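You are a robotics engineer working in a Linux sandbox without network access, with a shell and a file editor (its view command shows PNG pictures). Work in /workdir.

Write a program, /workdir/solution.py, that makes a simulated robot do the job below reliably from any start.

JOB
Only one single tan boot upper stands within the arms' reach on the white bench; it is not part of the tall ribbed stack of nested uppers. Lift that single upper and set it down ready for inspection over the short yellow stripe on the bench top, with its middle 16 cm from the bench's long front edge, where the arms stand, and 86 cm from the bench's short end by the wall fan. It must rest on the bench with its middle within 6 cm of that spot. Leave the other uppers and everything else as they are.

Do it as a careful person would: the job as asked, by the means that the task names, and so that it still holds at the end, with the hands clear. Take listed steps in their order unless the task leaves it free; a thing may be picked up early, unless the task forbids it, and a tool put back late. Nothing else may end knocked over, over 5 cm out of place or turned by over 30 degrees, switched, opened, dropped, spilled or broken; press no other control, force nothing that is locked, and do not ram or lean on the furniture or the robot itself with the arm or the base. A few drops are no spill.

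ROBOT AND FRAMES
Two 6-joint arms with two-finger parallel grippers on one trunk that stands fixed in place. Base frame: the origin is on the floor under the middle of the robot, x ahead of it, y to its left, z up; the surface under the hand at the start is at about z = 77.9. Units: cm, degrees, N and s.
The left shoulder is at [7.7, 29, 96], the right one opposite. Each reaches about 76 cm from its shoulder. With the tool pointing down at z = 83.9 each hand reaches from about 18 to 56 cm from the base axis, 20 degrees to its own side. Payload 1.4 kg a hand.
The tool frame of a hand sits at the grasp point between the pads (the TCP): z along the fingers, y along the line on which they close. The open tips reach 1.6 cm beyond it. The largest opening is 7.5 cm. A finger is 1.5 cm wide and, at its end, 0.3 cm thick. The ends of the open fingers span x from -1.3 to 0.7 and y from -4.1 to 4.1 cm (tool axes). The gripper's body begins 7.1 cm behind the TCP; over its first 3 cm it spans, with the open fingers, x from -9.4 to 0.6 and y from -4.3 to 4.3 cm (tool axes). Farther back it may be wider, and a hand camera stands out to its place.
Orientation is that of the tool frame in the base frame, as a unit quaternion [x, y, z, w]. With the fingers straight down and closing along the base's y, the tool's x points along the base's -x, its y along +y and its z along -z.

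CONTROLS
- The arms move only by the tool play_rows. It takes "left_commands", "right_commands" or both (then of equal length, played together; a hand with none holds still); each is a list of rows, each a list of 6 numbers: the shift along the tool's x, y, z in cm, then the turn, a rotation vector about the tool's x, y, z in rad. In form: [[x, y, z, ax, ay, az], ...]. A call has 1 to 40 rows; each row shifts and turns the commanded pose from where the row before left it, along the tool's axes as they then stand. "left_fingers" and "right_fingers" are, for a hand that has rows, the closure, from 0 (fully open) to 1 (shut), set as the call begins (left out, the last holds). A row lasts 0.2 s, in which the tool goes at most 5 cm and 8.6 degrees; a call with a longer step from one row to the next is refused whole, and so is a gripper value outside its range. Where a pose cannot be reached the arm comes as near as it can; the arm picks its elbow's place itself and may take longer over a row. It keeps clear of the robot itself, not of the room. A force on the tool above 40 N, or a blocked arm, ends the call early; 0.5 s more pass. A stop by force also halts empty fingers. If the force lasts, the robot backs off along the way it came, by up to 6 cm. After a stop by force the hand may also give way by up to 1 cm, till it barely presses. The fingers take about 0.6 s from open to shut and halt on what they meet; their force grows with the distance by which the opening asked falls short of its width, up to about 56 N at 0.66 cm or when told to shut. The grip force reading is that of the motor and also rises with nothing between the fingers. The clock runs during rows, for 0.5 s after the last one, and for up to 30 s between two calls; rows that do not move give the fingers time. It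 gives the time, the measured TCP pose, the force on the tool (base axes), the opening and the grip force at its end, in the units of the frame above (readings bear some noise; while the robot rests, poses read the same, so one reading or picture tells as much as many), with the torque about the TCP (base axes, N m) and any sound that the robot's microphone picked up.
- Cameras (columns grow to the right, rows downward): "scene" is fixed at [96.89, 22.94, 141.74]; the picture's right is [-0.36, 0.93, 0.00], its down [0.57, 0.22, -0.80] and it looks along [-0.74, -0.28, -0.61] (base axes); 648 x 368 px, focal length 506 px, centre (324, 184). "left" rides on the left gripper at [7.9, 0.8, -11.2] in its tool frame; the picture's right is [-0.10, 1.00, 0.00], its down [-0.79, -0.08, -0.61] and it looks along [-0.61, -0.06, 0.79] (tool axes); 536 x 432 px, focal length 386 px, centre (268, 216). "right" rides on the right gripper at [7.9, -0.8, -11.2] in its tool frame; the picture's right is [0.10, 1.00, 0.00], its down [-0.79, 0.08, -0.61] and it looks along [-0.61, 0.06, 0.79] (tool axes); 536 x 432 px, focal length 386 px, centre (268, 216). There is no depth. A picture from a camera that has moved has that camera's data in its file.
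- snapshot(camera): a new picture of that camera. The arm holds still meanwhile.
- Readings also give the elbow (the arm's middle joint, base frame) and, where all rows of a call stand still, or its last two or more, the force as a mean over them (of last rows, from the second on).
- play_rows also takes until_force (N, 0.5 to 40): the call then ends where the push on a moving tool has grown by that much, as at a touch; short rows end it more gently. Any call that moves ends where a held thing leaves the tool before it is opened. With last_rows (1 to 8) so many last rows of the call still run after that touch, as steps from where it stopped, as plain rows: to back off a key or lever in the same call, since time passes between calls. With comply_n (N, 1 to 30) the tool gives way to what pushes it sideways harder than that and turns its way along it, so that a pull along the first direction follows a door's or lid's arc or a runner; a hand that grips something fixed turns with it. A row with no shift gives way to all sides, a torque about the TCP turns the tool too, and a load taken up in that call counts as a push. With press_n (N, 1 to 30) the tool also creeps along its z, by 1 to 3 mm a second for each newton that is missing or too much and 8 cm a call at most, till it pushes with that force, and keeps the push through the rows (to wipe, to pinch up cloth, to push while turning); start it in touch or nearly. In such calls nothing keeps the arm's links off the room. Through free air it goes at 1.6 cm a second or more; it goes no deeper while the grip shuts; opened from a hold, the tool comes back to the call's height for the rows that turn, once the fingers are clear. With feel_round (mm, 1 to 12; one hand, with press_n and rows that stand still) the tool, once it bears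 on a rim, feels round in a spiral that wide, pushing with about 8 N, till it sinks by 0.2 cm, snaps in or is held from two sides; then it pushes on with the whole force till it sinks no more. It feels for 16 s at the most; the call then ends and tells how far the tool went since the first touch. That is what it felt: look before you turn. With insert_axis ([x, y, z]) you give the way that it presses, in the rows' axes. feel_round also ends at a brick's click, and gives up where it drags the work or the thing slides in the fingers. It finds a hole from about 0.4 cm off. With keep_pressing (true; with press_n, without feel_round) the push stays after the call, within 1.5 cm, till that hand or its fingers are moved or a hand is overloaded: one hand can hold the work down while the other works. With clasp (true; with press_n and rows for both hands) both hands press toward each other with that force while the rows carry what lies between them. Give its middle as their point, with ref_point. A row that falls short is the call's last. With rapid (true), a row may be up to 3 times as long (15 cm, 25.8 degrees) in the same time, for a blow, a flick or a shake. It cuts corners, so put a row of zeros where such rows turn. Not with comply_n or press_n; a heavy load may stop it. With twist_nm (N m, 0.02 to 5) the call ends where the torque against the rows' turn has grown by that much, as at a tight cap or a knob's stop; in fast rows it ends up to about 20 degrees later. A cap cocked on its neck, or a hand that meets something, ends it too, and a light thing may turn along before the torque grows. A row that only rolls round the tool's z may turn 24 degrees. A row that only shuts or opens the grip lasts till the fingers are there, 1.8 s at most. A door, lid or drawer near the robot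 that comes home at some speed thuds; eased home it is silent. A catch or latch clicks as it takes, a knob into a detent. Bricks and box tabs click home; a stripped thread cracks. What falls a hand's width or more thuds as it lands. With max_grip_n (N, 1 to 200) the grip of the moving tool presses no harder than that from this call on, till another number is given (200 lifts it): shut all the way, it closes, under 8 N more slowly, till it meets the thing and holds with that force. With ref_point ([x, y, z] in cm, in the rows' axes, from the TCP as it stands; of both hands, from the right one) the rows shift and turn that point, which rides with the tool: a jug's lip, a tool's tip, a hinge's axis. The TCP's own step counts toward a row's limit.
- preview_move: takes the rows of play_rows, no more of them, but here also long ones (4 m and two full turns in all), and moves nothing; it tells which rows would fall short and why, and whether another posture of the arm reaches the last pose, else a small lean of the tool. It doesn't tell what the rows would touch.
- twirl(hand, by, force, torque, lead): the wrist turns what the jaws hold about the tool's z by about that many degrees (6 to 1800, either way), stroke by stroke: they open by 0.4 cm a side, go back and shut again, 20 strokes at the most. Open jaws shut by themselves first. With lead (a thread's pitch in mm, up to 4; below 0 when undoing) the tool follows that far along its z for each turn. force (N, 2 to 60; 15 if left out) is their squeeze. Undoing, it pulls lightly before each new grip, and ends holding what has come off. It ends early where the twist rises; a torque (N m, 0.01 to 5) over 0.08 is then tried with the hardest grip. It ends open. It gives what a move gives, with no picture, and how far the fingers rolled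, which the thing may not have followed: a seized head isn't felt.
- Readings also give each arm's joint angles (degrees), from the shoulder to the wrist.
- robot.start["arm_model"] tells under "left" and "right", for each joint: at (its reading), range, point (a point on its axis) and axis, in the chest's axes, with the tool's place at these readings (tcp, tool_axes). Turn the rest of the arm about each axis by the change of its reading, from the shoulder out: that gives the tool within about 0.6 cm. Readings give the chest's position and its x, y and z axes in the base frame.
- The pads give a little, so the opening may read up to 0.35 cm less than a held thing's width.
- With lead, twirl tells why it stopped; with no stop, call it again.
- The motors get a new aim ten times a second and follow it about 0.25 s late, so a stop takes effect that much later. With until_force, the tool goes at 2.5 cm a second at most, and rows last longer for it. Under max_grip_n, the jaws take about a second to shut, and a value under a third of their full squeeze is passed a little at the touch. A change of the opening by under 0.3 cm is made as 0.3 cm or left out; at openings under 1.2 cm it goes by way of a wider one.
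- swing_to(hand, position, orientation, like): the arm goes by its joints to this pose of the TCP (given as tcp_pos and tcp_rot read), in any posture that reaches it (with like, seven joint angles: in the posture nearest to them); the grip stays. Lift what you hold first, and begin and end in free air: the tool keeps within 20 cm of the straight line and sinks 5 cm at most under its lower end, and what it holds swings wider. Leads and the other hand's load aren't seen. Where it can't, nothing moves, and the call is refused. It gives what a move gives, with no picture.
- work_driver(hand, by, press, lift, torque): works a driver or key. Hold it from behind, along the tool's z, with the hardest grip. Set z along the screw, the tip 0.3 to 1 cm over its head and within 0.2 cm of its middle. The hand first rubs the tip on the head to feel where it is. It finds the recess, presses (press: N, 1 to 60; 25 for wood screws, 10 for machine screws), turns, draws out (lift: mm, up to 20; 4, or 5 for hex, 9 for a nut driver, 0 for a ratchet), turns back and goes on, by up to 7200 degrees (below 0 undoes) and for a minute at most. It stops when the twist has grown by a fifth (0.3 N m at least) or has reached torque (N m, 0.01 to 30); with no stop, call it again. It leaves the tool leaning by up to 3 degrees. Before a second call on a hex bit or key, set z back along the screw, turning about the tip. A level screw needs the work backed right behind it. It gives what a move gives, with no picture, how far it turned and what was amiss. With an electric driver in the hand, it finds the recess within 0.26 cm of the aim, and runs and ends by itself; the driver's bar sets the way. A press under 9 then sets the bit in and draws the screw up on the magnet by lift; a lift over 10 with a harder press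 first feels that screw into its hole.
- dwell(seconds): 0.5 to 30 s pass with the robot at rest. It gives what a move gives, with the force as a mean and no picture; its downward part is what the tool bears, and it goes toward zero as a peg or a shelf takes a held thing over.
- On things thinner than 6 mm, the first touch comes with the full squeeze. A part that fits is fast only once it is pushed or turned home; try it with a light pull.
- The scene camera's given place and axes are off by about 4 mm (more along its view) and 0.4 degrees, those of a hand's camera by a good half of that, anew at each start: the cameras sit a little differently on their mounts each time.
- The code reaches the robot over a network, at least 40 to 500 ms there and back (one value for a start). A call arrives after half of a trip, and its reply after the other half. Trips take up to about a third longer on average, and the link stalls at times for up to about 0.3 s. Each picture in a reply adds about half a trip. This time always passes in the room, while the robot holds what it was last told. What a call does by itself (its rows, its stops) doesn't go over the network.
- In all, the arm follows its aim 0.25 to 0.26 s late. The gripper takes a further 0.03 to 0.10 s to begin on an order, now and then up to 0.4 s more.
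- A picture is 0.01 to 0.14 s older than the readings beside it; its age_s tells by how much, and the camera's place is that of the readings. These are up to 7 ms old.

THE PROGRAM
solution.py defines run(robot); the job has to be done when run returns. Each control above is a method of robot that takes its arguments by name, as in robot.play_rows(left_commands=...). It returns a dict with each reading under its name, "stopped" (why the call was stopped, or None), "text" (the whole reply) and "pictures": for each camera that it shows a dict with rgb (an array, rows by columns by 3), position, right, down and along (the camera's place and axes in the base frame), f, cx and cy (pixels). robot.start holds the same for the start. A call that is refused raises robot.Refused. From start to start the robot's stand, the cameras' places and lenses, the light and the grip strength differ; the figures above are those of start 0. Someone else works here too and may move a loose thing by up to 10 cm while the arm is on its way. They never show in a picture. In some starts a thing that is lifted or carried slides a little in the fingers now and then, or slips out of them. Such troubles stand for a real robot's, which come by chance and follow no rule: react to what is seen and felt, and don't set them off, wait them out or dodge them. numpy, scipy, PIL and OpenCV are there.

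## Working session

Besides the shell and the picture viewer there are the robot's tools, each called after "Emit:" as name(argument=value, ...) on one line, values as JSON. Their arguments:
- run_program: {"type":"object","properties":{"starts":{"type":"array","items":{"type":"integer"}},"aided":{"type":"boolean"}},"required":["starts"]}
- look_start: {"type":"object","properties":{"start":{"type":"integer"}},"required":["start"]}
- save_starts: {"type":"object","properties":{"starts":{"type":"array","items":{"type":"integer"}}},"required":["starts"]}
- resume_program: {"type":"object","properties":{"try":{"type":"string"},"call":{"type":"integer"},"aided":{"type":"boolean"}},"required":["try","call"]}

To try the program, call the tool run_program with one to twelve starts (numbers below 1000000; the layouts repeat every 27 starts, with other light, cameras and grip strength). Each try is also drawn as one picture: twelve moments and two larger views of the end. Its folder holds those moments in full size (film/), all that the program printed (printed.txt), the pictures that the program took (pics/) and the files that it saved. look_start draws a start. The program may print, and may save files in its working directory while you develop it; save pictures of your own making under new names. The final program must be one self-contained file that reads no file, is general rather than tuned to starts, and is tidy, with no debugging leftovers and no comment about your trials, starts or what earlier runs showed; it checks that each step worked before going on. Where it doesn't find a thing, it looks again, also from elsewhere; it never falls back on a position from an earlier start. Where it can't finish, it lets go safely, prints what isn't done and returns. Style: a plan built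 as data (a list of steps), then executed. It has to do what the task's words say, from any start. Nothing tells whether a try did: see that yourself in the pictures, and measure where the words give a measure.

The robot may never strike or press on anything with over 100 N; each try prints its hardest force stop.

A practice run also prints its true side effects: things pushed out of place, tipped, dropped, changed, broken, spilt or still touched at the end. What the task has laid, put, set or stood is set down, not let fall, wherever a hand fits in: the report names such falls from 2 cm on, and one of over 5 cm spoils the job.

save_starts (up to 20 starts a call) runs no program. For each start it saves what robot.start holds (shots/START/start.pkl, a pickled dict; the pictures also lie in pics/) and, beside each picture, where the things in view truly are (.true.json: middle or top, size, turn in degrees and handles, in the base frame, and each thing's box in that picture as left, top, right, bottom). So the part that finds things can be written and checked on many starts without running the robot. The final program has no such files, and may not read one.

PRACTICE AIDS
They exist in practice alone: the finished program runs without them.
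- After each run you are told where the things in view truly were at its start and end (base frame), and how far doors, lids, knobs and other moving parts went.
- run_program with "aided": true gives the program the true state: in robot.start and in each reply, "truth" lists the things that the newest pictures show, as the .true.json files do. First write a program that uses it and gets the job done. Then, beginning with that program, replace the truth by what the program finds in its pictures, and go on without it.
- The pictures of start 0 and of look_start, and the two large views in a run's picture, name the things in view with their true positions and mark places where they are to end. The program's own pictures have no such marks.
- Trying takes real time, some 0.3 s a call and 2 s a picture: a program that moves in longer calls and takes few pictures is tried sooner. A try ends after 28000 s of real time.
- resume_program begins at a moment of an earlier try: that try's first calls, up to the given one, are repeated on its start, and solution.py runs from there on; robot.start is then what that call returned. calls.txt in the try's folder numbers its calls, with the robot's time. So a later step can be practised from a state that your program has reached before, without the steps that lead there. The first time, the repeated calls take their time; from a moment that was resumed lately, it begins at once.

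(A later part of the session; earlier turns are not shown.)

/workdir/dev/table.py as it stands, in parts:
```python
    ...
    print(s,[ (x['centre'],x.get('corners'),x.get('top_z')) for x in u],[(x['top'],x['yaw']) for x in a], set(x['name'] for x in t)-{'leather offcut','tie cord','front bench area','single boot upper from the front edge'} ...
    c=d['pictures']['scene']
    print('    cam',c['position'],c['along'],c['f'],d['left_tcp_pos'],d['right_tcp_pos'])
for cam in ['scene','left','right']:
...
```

View /workdir/dev/sheet_scene_0.png

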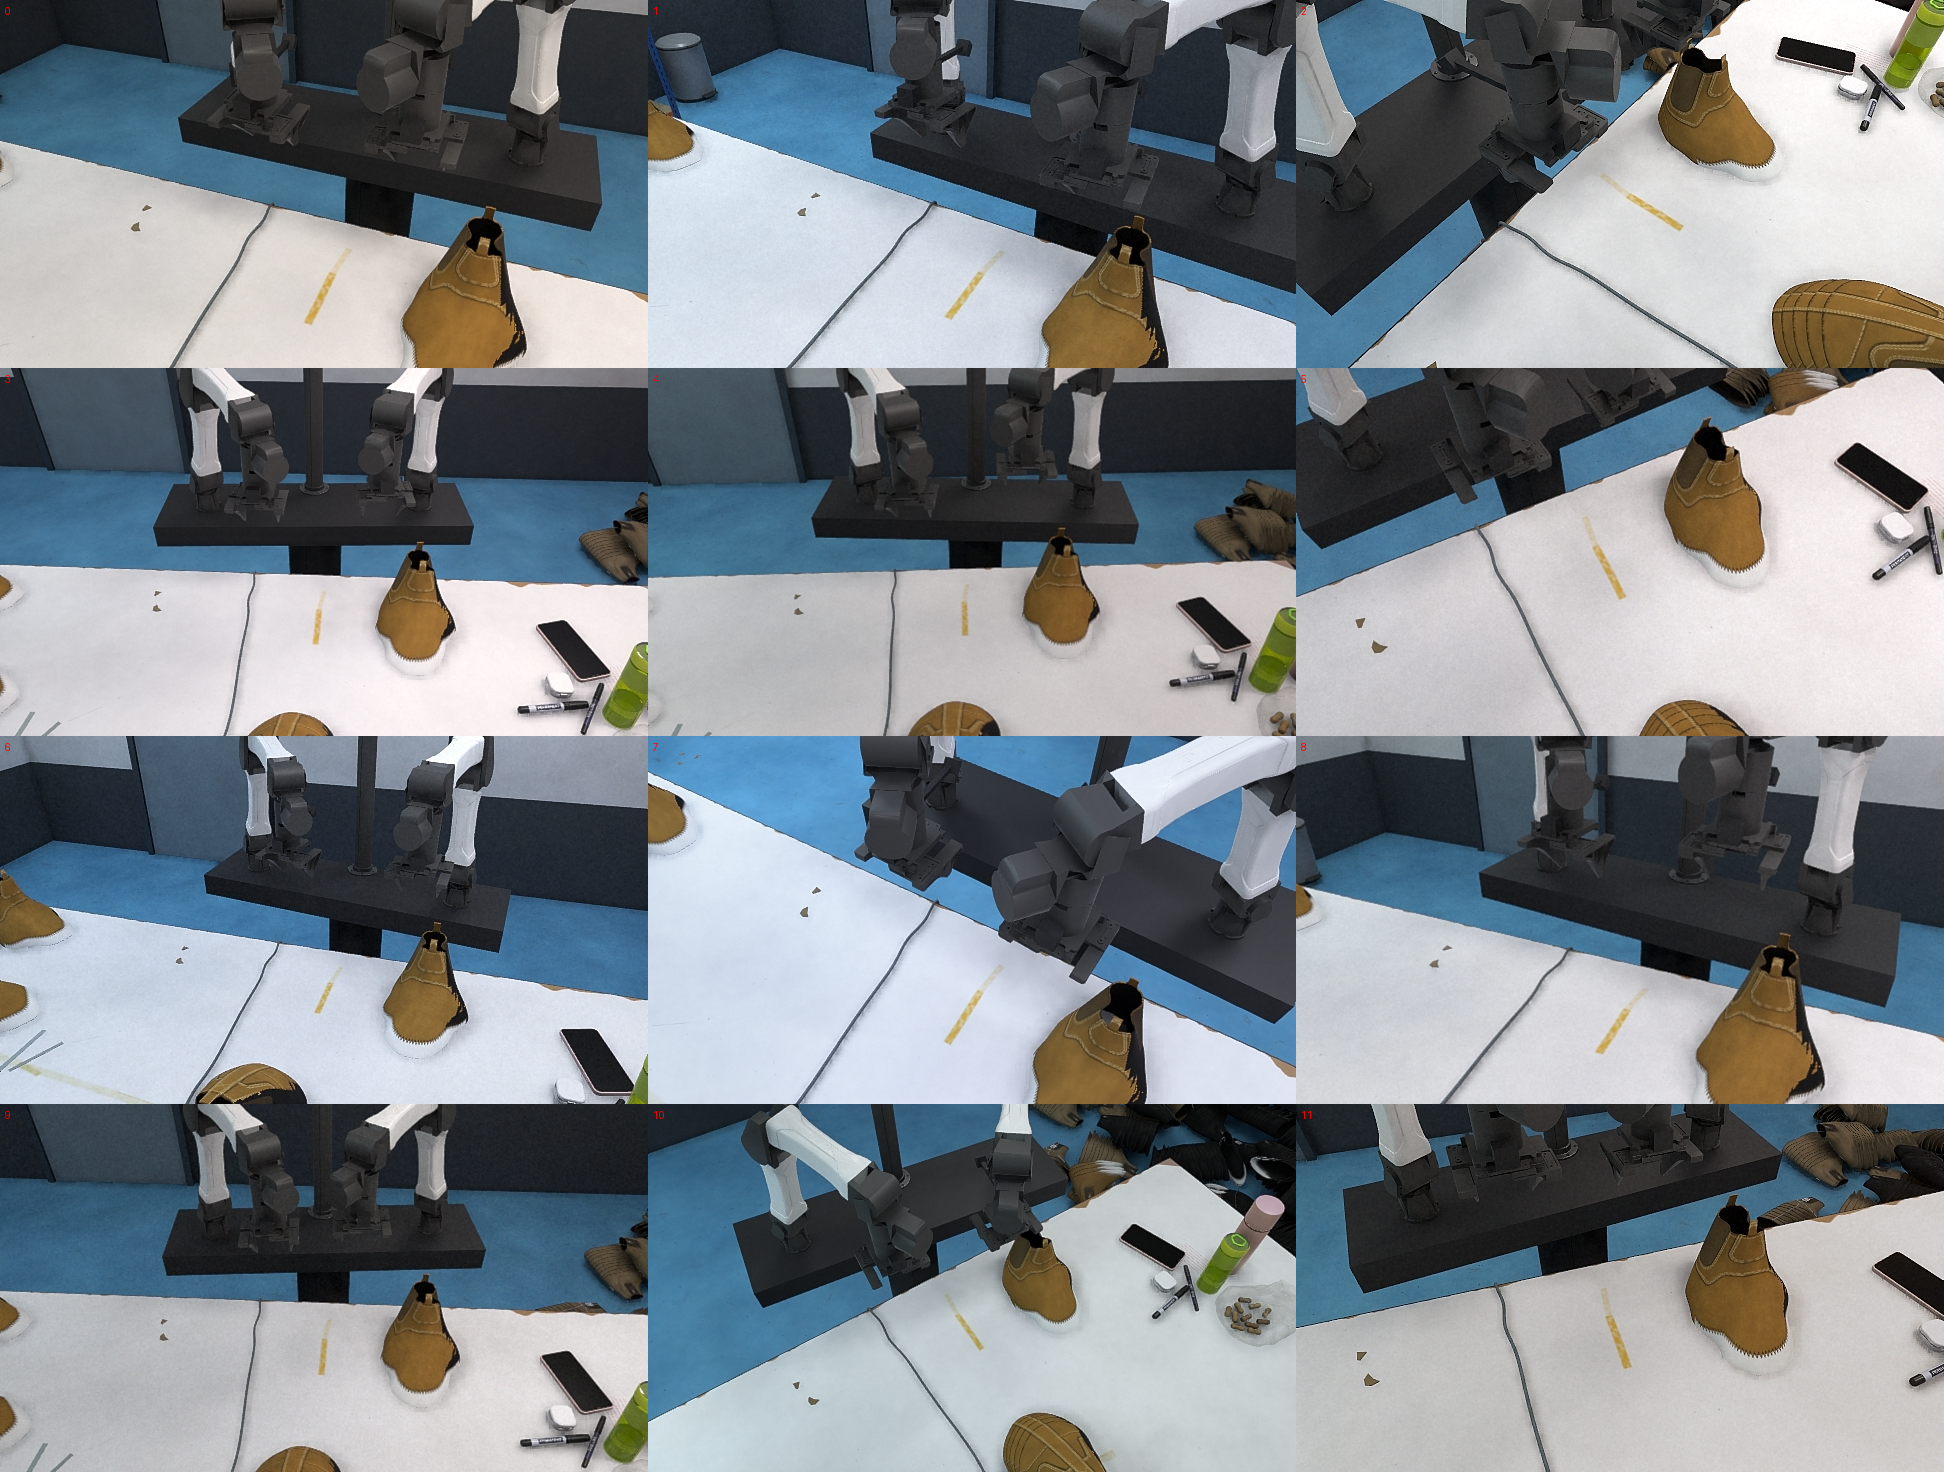

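View /workdir/dev/sheet_scene_12.png

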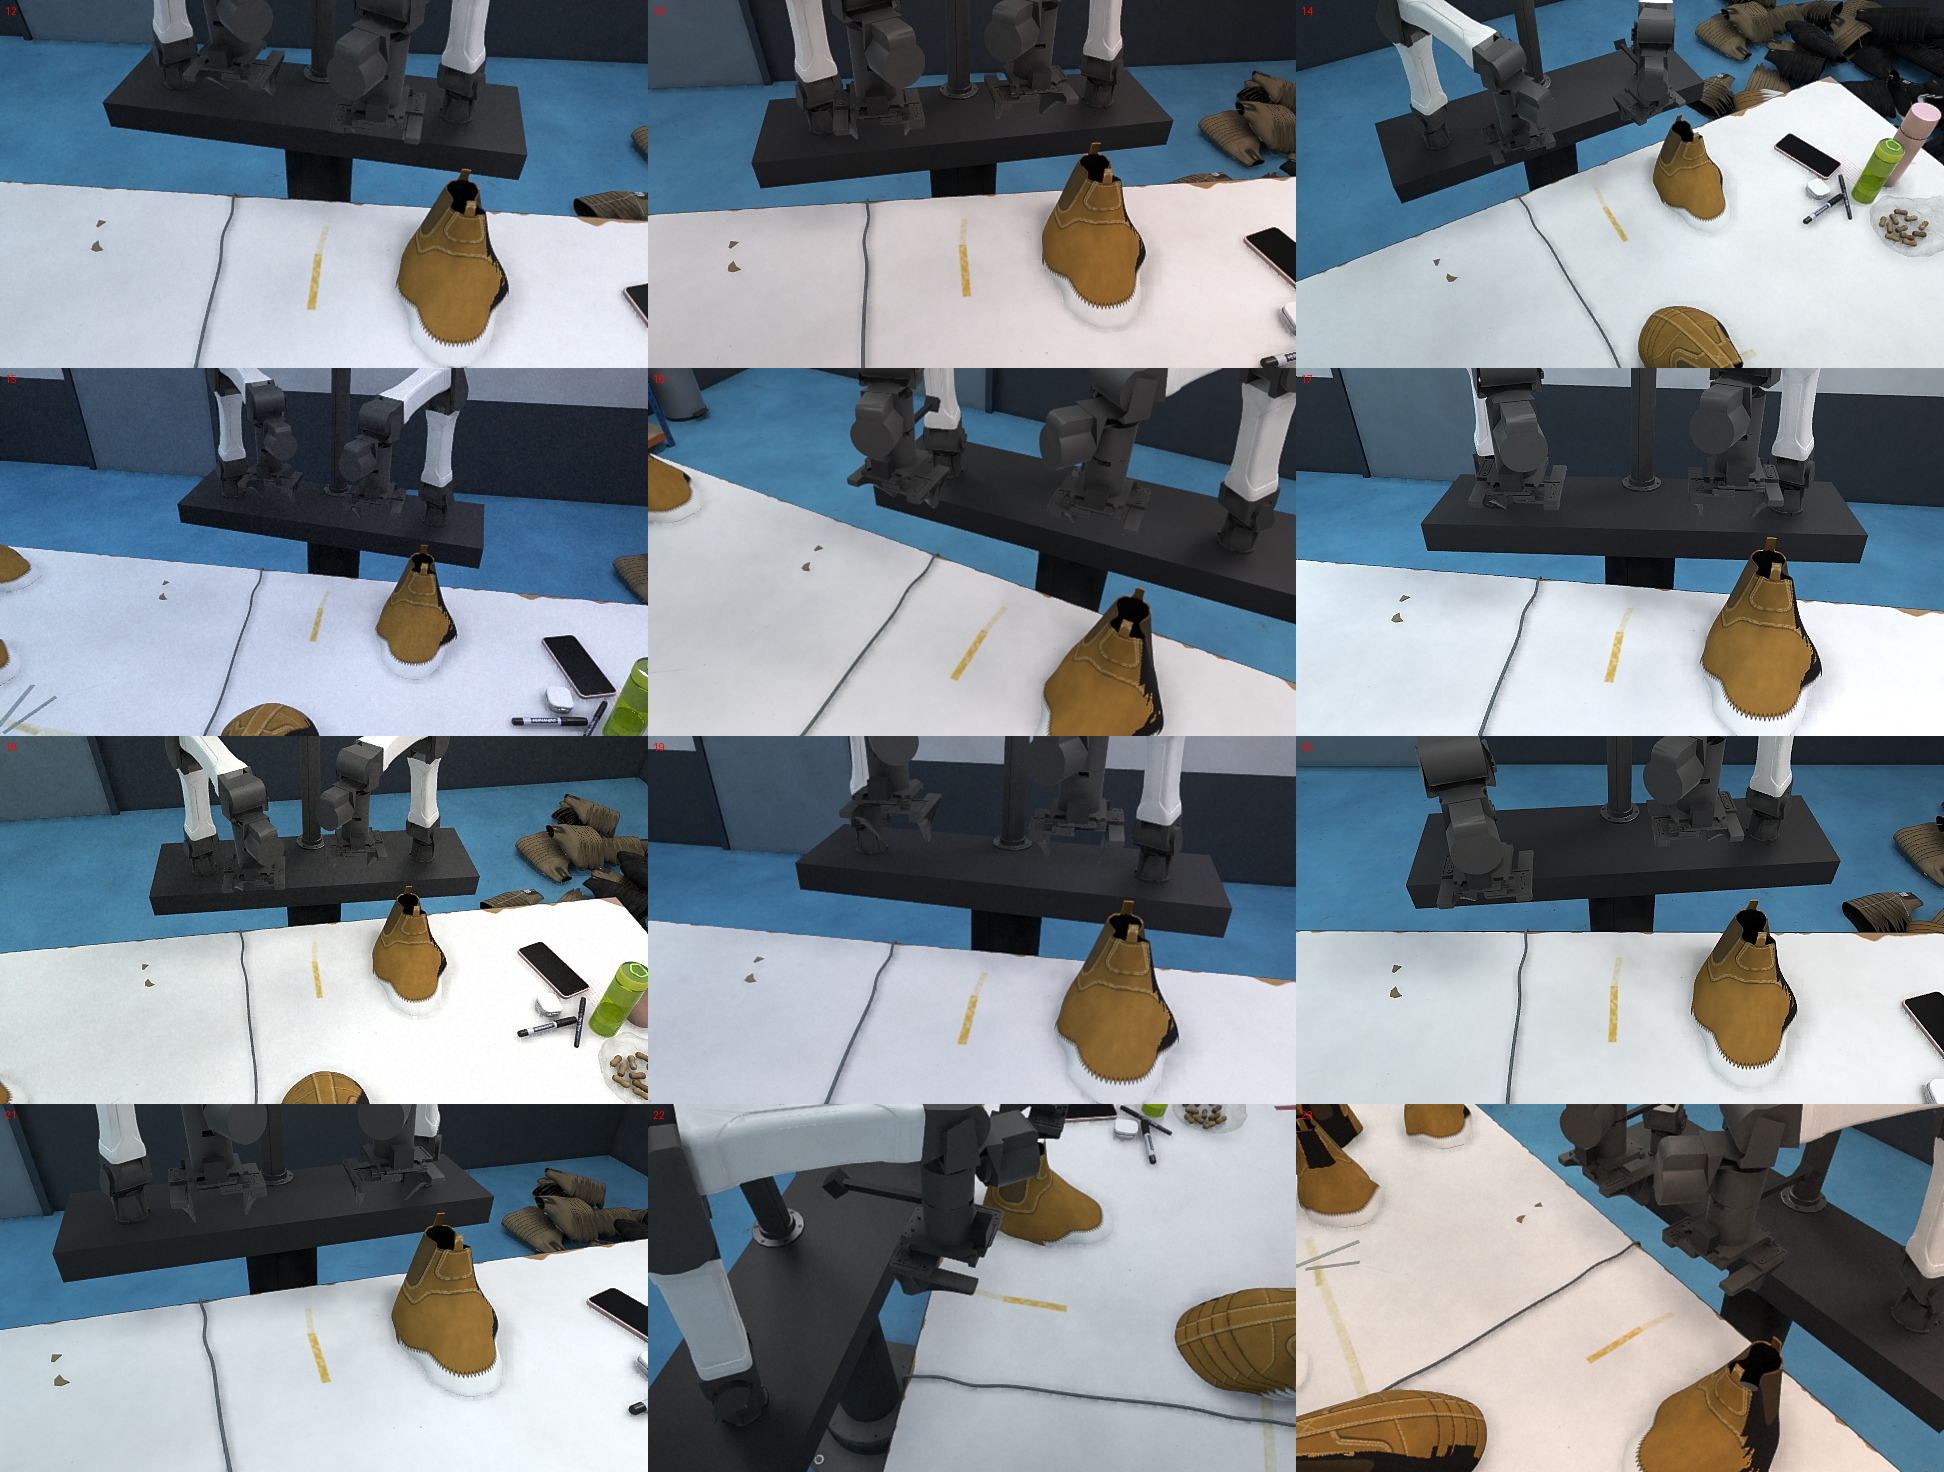

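View /workdir/dev/sheet_left_0.png

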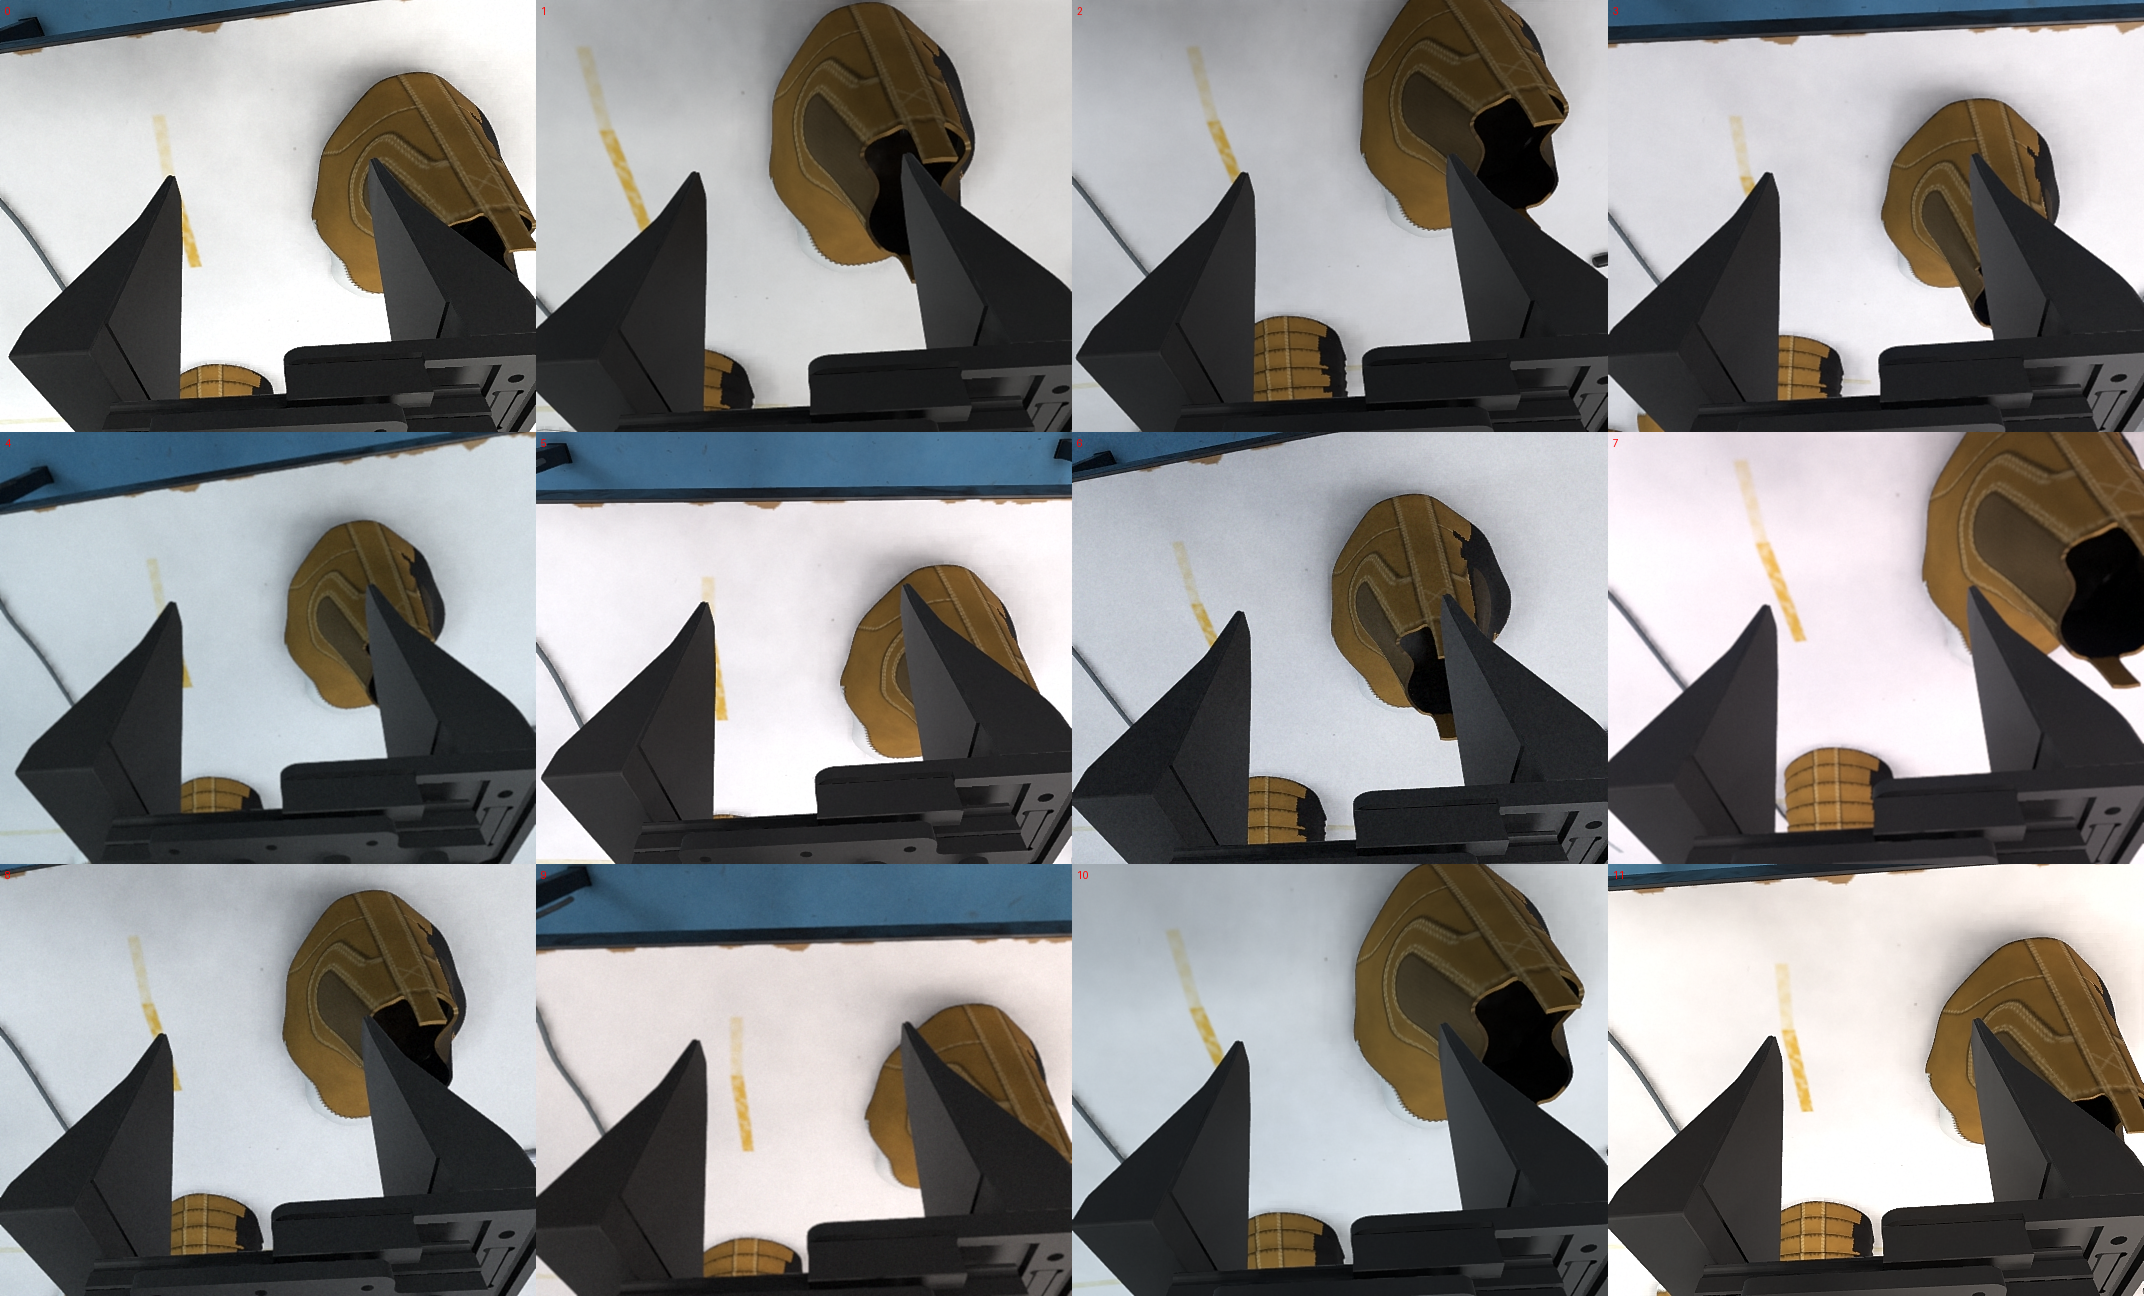

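```bash
cd /workdir && cat > dev/common.py <<'E'
import json,pickle,numpy as np,cv2
from PIL import Image, ImageDraw
def load(s):
    d=pickle.load(open(f'/workdir/shots/{s}/start.pkl','rb'))
    t=json.load(open(f'/workdir/shots/{s}/pics/000_scene.true.json'))['things']
    return d,t
def bench(t):
    a=[x for x in t if x['name'].startswith('front')][0]
    c=[x for x in t if x['name'].startswith('tie')][0]['corners']
    th=np.radians(a['yaw']+90)
    R=np.array([[np.cos(th),-np.sin(th),0],[np.sin(th),np.cos(th),0],[0,0,1]])
    o=np.array(a['top'])+R@np.array([0,6,0])
    return o,R   # origin at the goal
def proj(c,P):
    d=np.asarray(P,float)-c['position']
    z=d@c['along']
    return np.stack([c['cx']+c['f']*(d@c['right'])/z,c['cy']+c['f']*(d@c['down'])/z],-1)
def ray(c,u,v):
    r=np.asarray(c['along'])+(u-c['cx'])/c['f']*np.asarray(c['right'])+(v-c['cy'])/c['f']*np.asarray(c['down'])
    return r/np.linalg.norm(r)
E
cat > dev/ortho.py <<'E'
from common import *
ims=[]
for s in [0,2,5,10,12,20,22,23]:
    d,t=load(s);o,R=bench(t);c=d['pictures']['scene']
    xs=np.arange(45,-25,-0.2);ys=np.arange(60,-30,-0.2)
    X,Y=np.meshgrid(xs,ys,indexing='ij')
    P=np.stack([X,Y,0*X],-1)@R.T+o
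    uv=proj(c,P).astype(np.float32)
    im=cv2.remap(c['rgb'],uv[...,0]-.5,uv[...,1]-.5,cv2.INTER_LINEAR)
    cv2.drawMarker(im,(300,225),(255,0,0),0,10)
    cv2.line(im,(0,305),(450,305),(255,0,0))
    cv2.putText(im,str(s),(5,20),0,.6,(255,0,0))
    ims.append(im)
Image.fromarray(np.vstack([np.hstack(ims[:4]),np.hstack(ims[4:])])).save('ortho.png')
for s in range(27):
    d,t=load(s);o,R=bench(t)
    u=[x for x in t if x['name'].startswith('single')][0]
    print(s,np.round(o,1),np.round((np.array(u['centre'])-o)@R,1),np.round((np.array(u['corners'][0])-o)@R,1),round(u['top_z']-o[2],1), round(min(d['left_tcp_pos'][2],d['right_tcp_pos'][2])-o[2],1))
E
cd dev && python3 ortho.py && python3 -c "
from common import *
ims=[]
for s in [2,20,11,19]:
    d,t=load(s);o,R=bench(t);c=d['pictures']['scene']
    u=[x for x in t if x['name'].startswith('single')][0]
    p=proj(c,u['centre']).astype(int)
    x0,y0=p[0]-90,min(p[1]-100,368-220); y0=max(y0,0)
    print(s,x0,y0)
    ims.append(cv2.resize(c['rgb'][y0:y0+220,x0:x0+180],None,fx=3,fy=3,interpolation=cv2.INTER_CUBIC))
Image.fromarray(np.hstack(ims)).save('zoom.png')
"
```

```text
Traceback (most recent call last):
  File "/workdir/dev/ortho.py", line 4, in <module>
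    d,t=load(s);o,R=bench(t);c=d['pictures']['scene']
                    ~~~~~^^^
  File "/workdir/dev/common.py", line 9, in bench
    c=[x for x in t if x['name'].startswith('tie')][0]['corners']
      ~~~~~~~~~~~~~~~~~~~~~~~~~~~~~~~~~~~~~~~~~~~~~^^^
IndexError: list index out of range
```

View /workdir/dev/ortho.png

```text
The path /workdir/dev/ortho.png does not exist. Please provide a valid path.
```

View /workdir/dev/zoom.png

```text
The path /workdir/dev/zoom.png does not exist. Please provide a valid path.
```

```bash
cd /workdir/dev && sed -i "/startswith('tie')/d" common.py && python3 ortho.py && python3 -c "
from common import *
ims=[]
for s in [2,20,11,19]:
    d,t=load(s);o,R=bench(t);c=d['pictures']['scene']
    u=[x for x in t if x['name'].startswith('single')][0]
    p=proj(c,u['centre']).astype(int)
    x0,y0=p[0]-90,min(p[1]-100,368-220); y0=max(y0,0)
    print(s,x0,y0)
    ims.append(cv2.resize(c['rgb'][y0:y0+220,x0:x0+180],None,fx=3,fy=3,interpolation=cv2.INTER_CUBIC))
Image.fromarray(np.hstack(ims)).save('zoom.png')
"
```

```text
0 [44.   2.1 77.9] [-1.  22.7  6.6] [15.5 23.8  0.1] 17.6 20.1
1 [39.1 -5.2 78.7] [-1.2 22.7  6.6] [15.3 23.9  0.1] 17.6 20.0
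2 [39.1  0.4 77.2] [-1.2 22.7  6.7] [15.3 24.   0.1] 17.6 20.0
3 [44.5  0.5 78.8] [-1.4 22.7  6.6] [15.1 24.   0.1] 17.6 20.0
4 [41.8 -1.6 77. ] [-1.  22.7  6.7] [15.6 23.9  0.1] 17.6 20.0
5 [42.3 -2.2 79. ] [-1.3 22.7  6.6] [15.2 23.9  0.1] 17.6 20.0
6 [45.4  7.9 78.4] [-1.4 22.6  6.6] [15.2 24.   0.1] 17.6 20.0
7 [39.3 -1.8 77.3] [-1.1 22.7  6.6] [15.4 23.9  0.1] 17.6 19.9
8 [39.1  5.  78.5] [-1.4 22.7  6.6] [15.2 24.1  0.1] 17.6 20.0
9 [43.6 -2.1 78.3] [-0.9 22.7  6.6] [15.7 23.9  0.1] 17.6 20.0
10 [41.1 -1.5 77.5] [-1.3 22.7  6.6] [15.3 24.   0.1] 17.6 20.0
11 [40.1 -6.4 78.1] [-0.9 22.7  6.6] [15.7 23.8  0.1] 17.6 20.1
12 [44.   8.3 77.8] [-1.  22.6  6.6] [15.6 23.8  0.1] 17.6 20.0
13 [40.8 -7.  78.9] [-1.2 22.6  6.7] [15.5 23.9  0.1] 17.6 20.0
14 [41.9 -0.2 78.7] [-1.1 22.7  6.7] [15.5 23.9  0.1] 17.6 20.1
15 [45.2  7.2 79. ] [-1.1 22.6  6.6] [15.5 23.9  0.1] 17.6 20.0
16 [42.1 -7.6 78.8] [-1.  22.7  6.7] [15.7 23.9  0.2] 17.6 20.0
17 [40.6 -3.1 78.3] [-1.3 22.6  6.6] [15.2 23.9  0.1] 17.6 20.1
18 [39.3 -3.5 78.8] [-1.1 22.8  6.6] [15.6 23.9  0.1] 17.5 20.0
19 [43.4  0.7 77.2] [-0.9 22.6  6.6] [15.6 23.9  0.1] 17.6 22.8
20 [41.  -5.4 78.4] [-1.1 22.6  6.6] [15.6 23.9  0.1] 17.6 20.0
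21 [42.6 -3.1 77.7] [-1.3 22.7  6.6] [15.3 24.1  0.1] 17.6 20.0
22 [38.8  2.  77.5] [-1.1 22.7  6.6] [15.4 23.9  0.1] 17.6 22.6
23 [41.1  0.1 78.9] [-1.3 22.7  6.7] [15.3 24.1  0.1] 17.6 20.0
24 [41.1  2.4 78.4] [-1.3 22.2  6.6] [15.2 23.9  0.1] 17.5 19.9
25 [41.2 -1.  77.4] [-1.  22.7  6.7] [15.6 23.9  0.2] 17.6 20.1
26 [39.  -0.7 78.8] [-1.1 22.7  6.6] [15.6 24.   0.1] 17.5 20.0
2 322 0
20 360 134
11 349 66
19 377 148
```

View /workdir/dev/ortho.png

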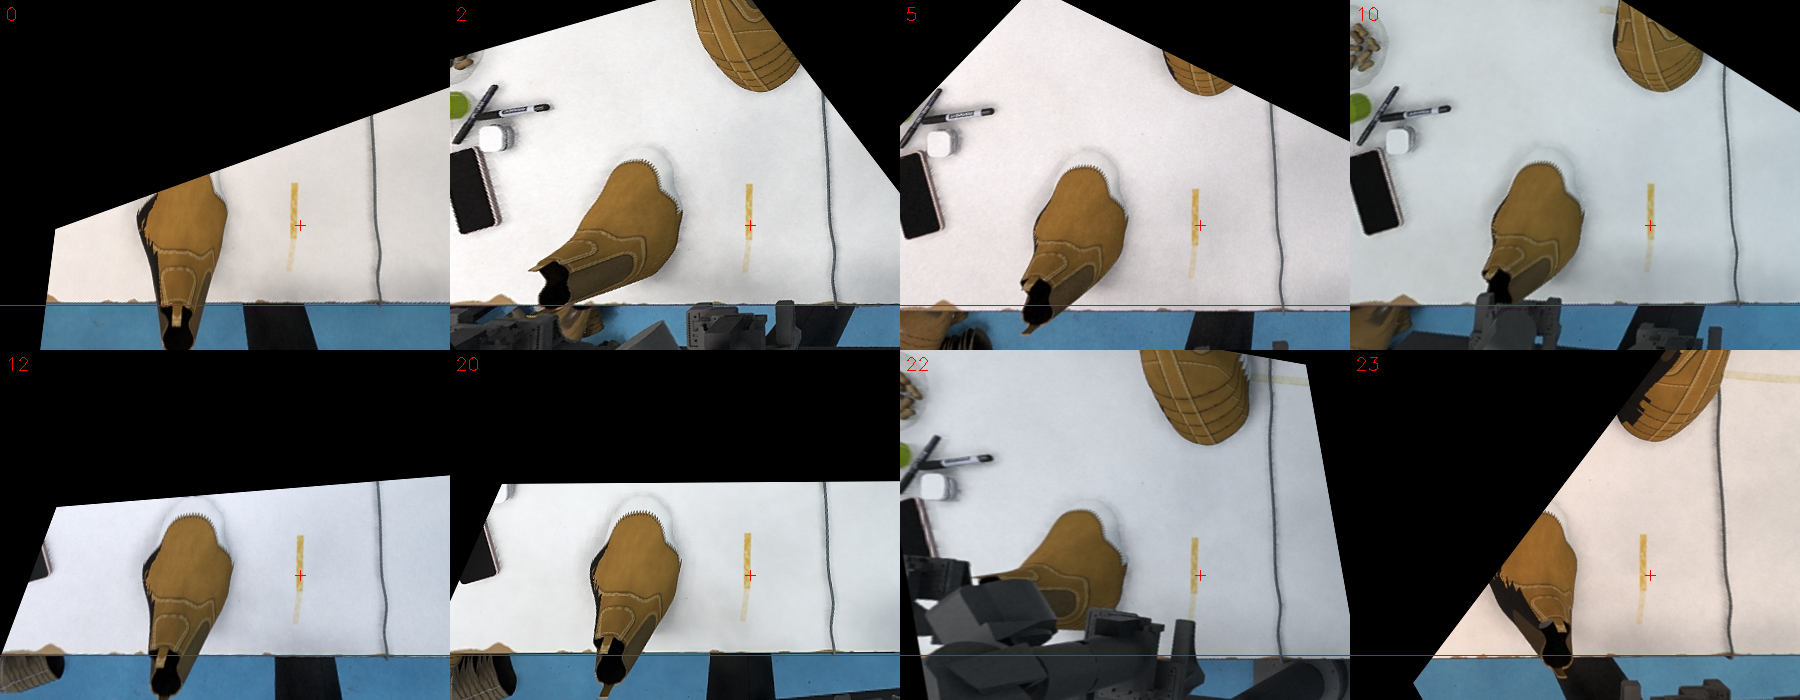

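View /workdir/dev/zoom.png

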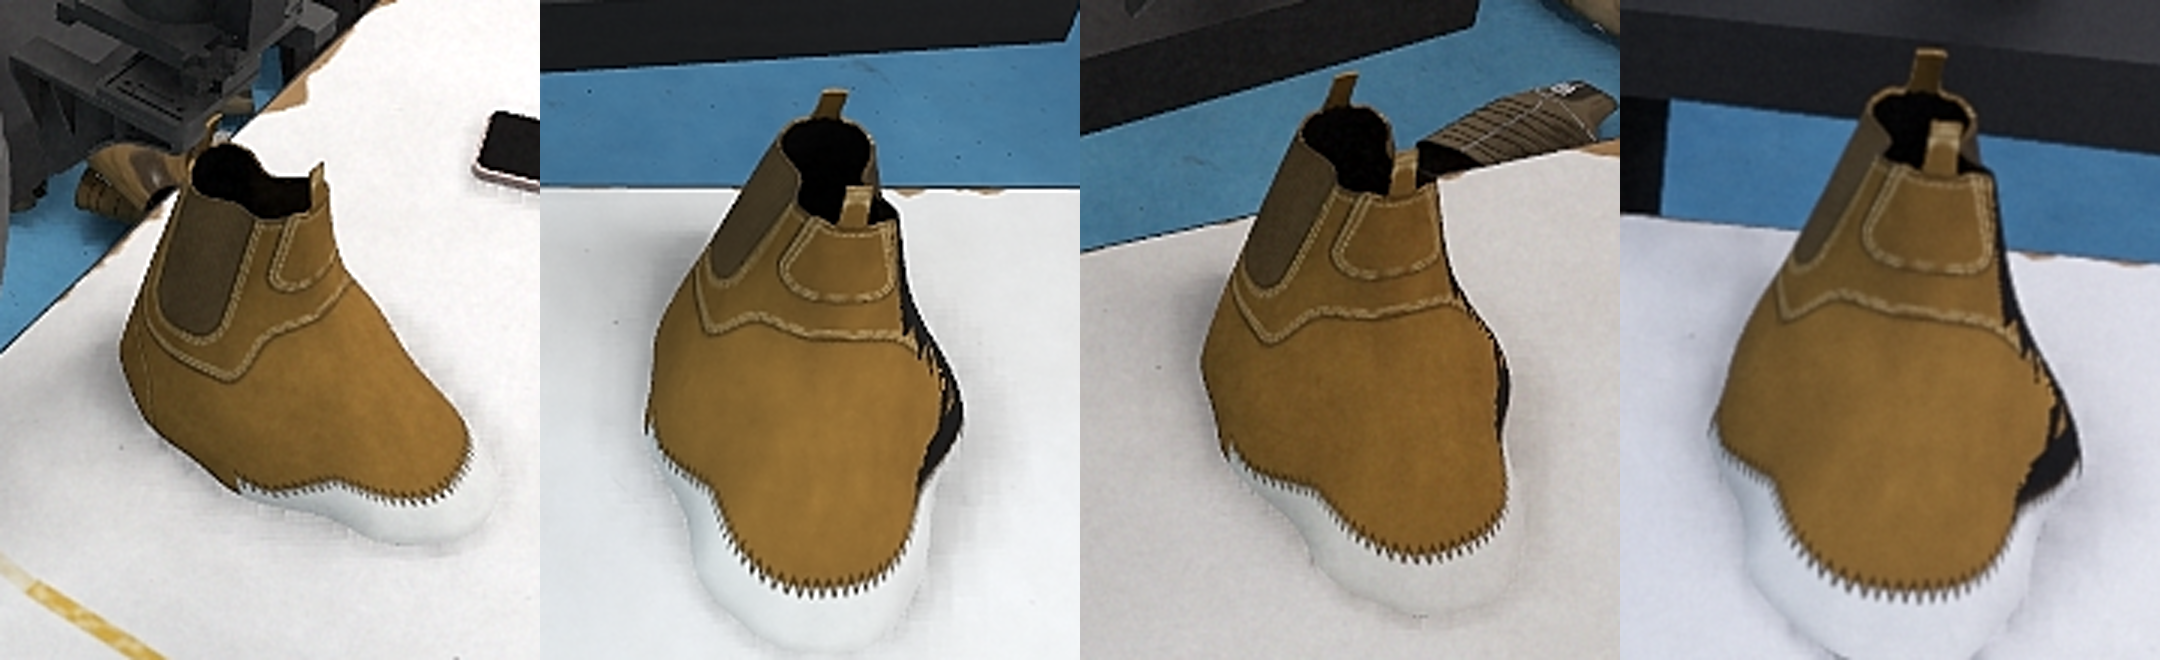

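```bash
cd /workdir/dev && cat > tri.py <<'E'
from common import *
off={2:(322,0,0),20:(360,134,540),11:(349,66,1080),19:(377,148,1620)}
pts={'front tip':{2:(318,165),20:(858,187),11:(1408,153),19:(1944,124)},
'rear tip':{2:(215,118),20:(835,90),11:(1346,74),19:(1932,49)},
'front base':{2:(320,208),20:(853,224),11:(1403,194),19:(1941,172)},
'rear base':{2:(208,147),20:(827,118),11:(1336,107),19:(1925,90)},
'right waist':{2:(235,205),20:(798,175),11:(1333,168),19:(1887,135)},
'right front corner':{2:(262,220),20:(805,212),11:(1343,188),19:(1885,160)}}
for n,ob in pts.items():
    A=np.zeros((3,3));b=np.zeros(3)
    for s,(X,Y) in ob.items():
        d,t=load(s);o,R=bench(t);c=d['pictures']['scene']
        r=ray(c,off[s][0]+(X-off[s][2])/3,off[s][1]+Y/3)@R;p=(c['position']-o)@R
        M=np.eye(3)-np.outer(r,r);A+=M;b+=M@p
    print(n,np.round(np.linalg.solve(A,b)-[-1.15,22.7,0],1))
E
python3 tri.py
cat > kin.py <<'E'
from common import *
from scipy.spatial.transform import Rotation as Ro
from scipy.optimize import least_squares
d,t=load(0)
def fk(q,side='left'):
    m=d['arm_model'][side]
    R=np.eye(3);p=np.zeros(3)
    for i in range(7):
        a=np.array(m['axis'][i]);c=np.array(m['point'][i])
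        Ri=Ro.from_rotvec(a*np.radians(q[i]-m['at'][i])).as_matrix()
        p=p+R@(c-Ri@c);R=R@Ri
    return R@np.array(m['tcp'])+p+[0,0,96],R@np.array(m['tool_axes']).T
def ik(P,R,side='left'):
    m=d['arm_model'][side];idx=[0,1,3,4,5,6];rg=np.array(m['range'])[idx]
    def f(x):
        q=np.zeros(7);q[idx]=x;p,r=fk(q,side)
        return np.r_[p-P,30*Ro.from_matrix(r@R.T).as_rotvec()]
    s=least_squares(f,np.array(m['at'])[idx],bounds=(rg[:,0],rg[:,1]))
    return np.round(s.x),round(np.linalg.norm(s.fun),2)
D=np.diag([-1.,1,-1])
def ori(yaw,pitch):return (Ro.from_euler('z',yaw,degrees=True)*Ro.from_euler('y',-pitch,degrees=True)).as_matrix()@D
if __name__=='__main__':
  for P in [(33,22),(38,22),(44,22),(50,22),(38,0),(38,-8),(44,-8),(26,22)]:
    for z in [92,98,104,108,112]:
        print(P,z,[ik(np.array([*P,z]),ori(0,p)) for p in (0,15)])
E
python3 kin.py
```

```text
front tip [ 1.1  0.4 17.5]
rear tip [-5.8  0.5 17.5]
front base [ 1.5  0.5 15. ]
rear base [-6.1  0.6 15.2]
right waist [-2.7 -1.4 14.1]
right front corner [-0.8 -1.5 14. ]
(33, 22) 92 [(array([ 14.,  13., 104.,  63.,  90.,  14.]), np.float64(0.0)), (array([ 17.,  -0., 118.,  48.,  94.,  16.]), np.float64(0.0))]
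(33, 22) 98 [(array([14., 11., 92., 77., 90., 14.]), np.float64(0.0)), (array([ 17.,  -2., 106.,  62.,  94.,  16.]), np.float64(0.0))]
(33, 22) 104 [(array([14., 11., 80., 88., 90., 14.]), np.float64(0.85)), (array([17., -1., 91., 76., 94., 16.]), np.float64(0.0))]
(33, 22) 108 [(array([14.,  8., 79., 88., 90., 14.]), np.float64(3.92)), (array([17.,  2., 78., 85., 94., 16.]), np.float64(0.0))]
(33, 22) 112 [(array([14.,  6., 78., 88., 90., 14.]), np.float64(7.01)), (array([16.,  2., 73., 88., 94., 16.]), np.float64(2.2))]
(38, 22) 92 [(array([12., 23., 90., 67., 90., 12.]), np.float64(0.0)), (array([ 14.,  10., 107.,  49.,  94.,  14.]), np.float64(0.0))]
(38, 22) 98 [(array([12., 23., 78., 80., 90., 12.]), np.float64(0.0)), (array([14.,  8., 95., 62., 94., 14.]), np.float64(0.0))]
(38, 22) 104 [(array([12., 21., 69., 88., 90., 12.]), np.float64(1.88)), (array([14., 10., 79., 76., 94., 14.]), np.float64(0.0))]
(38, 22) 108 [(array([12., 17., 69., 88., 90., 12.]), np.float64(4.74)), (array([14., 14., 65., 87., 94., 14.]), np.float64(0.0))]
(38, 22) 112 [(array([12., 14., 69., 88., 90., 12.]), np.float64(7.64)), (array([14., 12., 62., 88., 93., 13.]), np.float64(2.59))]
(44, 22) 92 [(array([11., 37., 69., 74., 90., 11.]), np.float64(0.0)), (array([12., 22., 91., 52., 93., 12.]), np.float64(0.0))]
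(44, 22) 98 [(array([11., 38., 54., 88., 90., 11.]), np.float64(0.14)), (array([12., 22., 78., 66., 93., 12.]), np.float64(0.0))]
(44, 22) 104 [(array([11., 31., 56., 88., 90., 11.]), np.float64(3.78)), (array([12., 25., 59., 81., 93., 12.]), np.float64(0.0))]
(44, 22) 108 [(array([11., 27., 57., 88., 90., 11.]), np.float64(6.37)), (array([12., 26., 50., 88., 93., 11.]), np.float64(1.16))]
(44, 22) 112 [(array([11., 23., 57., 88., 90., 11.]), np.float64(9.04)), (array([12., 23., 50., 88., 93., 11.]), np.float64(3.83))]
(50, 22) 92 [(array([ 9., 56., 35., 88., 90.,  9.]), np.float64(0.35)), (array([10., 36., 70., 59., 93., 10.]), np.float64(0.0))]
(50, 22) 98 [(array([ 9., 47., 41., 88., 90.,  9.]), np.float64(3.09)), (array([10., 38., 53., 74., 93., 10.]), np.float64(0.0))]
(50, 22) 104 [(array([ 9., 40., 44., 88., 90., 10.]), np.float64(6.3)), (array([10., 41., 35., 88., 93., 10.]), np.float64(1.09))]
(50, 22) 108 [(array([ 9., 36., 45., 88., 90., 10.]), np.float64(8.62)), (array([10., 37., 36., 88., 93., 10.]), np.float64(3.41))]
(50, 22) 112 [(array([ 9., 32., 46., 88., 90., 10.]), np.float64(11.06)), (array([10., 33., 37., 88., 93., 10.]), np.float64(5.84))]
(38, 0) 92 [(array([39., 50., 47., 83., 90., 39.]), np.float64(0.0)), (array([ 43.,  35.,  71.,  63., 100.,  42.]), np.float64(0.0))]
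(38, 0) 98 [(array([39., 45., 45., 88., 90., 40.]), np.float64(2.07)), (array([ 43.,  37.,  55.,  77., 100.,  42.]), np.float64(0.0))]
(38, 0) 104 [(array([39., 37., 48., 88., 89., 40.]), np.float64(5.36)), (array([ 43.,  37.,  42.,  88., 100.,  42.]), np.float64(1.48))]
(38, 0) 108 [(array([39., 33., 49., 88., 89., 40.]), np.float64(7.73)), (array([ 43.,  33.,  43.,  88., 100.,  41.]), np.float64(3.84))]
(38, 0) 112 [(array([39., 30., 49., 88., 89., 40.]), np.float64(10.2)), (array([ 43.,  30.,  43.,  88., 100.,  41.]), np.float64(6.3))]
(38, -8) 92 [(array([46., 61., 27., 88., 90., 47.]), np.float64(2.61)), (array([ 50.,  56.,  35.,  79., 101.,  49.]), np.float64(0.0))]
(38, -8) 98 [(array([46., 53., 33., 88., 90., 47.]), np.float64(5.04)), (array([ 50.,  54.,  26.,  88., 101.,  49.]), np.float64(1.7))]
(38, -8) 104 [(array([46., 45., 36., 88., 89., 47.]), np.float64(7.94)), (array([ 50.,  46.,  30.,  88., 101.,  48.]), np.float64(4.56))]
(38, -8) 108 [(array([46., 41., 38., 88., 89., 47.]), np.float64(10.07)), (array([ 50.,  42.,  31.,  88., 101.,  48.]), np.float64(6.68))]
(38, -8) 112 [(array([46., 37., 39., 88., 89., 47.]), np.float64(12.32)), (array([ 49.,  38.,  32.,  88., 101.,  47.]), np.float64(8.93))]
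(44, -8) 92 [(array([42., 66., 19., 88., 90., 43.]), np.float64(5.57)), (array([ 45.,  68.,  14.,  85., 100.,  44.]), np.float64(2.14))]
(44, -8) 98 [(array([42., 58., 24., 88., 89., 43.]), np.float64(7.71)), (array([ 45.,  61.,  16.,  88., 100.,  44.]), np.float64(4.19))]
(44, -8) 104 [(array([42., 51., 28., 88., 89., 43.]), np.float64(10.34)), (array([ 45.,  53.,  20.,  88., 100.,  43.]), np.float64(6.75))]
(44, -8) 108 [(array([41., 47., 30., 88., 89., 43.]), np.float64(12.3)), (array([ 45.,  48.,  22.,  88., 100.,  43.]), np.float64(8.69))]
(44, -8) 112 [(array([41., 43., 31., 88., 89., 43.]), np.float64(14.41)), (array([ 45.,  45.,  23.,  88., 100.,  43.]), np.float64(10.79))]
(26, 22) 92 [(array([ 18.,  -2., 120.,  62.,  90.,  18.]), np.float64(0.0)), (array([ 22., -15., 131.,  51.,  96.,  21.]), np.float64(0.0))]
(26, 22) 98 [(array([ 18.,  -3., 108.,  76.,  90.,  18.]), np.float64(0.0)), (array([ 22., -16., 118.,  65.,  96.,  21.]), np.float64(0.0))]
(26, 22) 104 [(array([18., -2., 94., 88., 90., 18.]), np.float64(0.42)), (array([ 22., -14., 103.,  78.,  96.,  21.]), np.float64(0.0))]
(26, 22) 108 [(array([18., -4., 92., 88., 90., 18.]), np.float64(3.74)), (array([ 22., -11.,  91.,  87.,  96.,  21.]), np.float64(0.0))]
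(26, 22) 112 [(array([18., -6., 90., 88., 90., 18.]), np.float64(7.02)), (array([ 21., -12.,  86.,  88.,  95.,  20.]), np.float64(2.77))]
```

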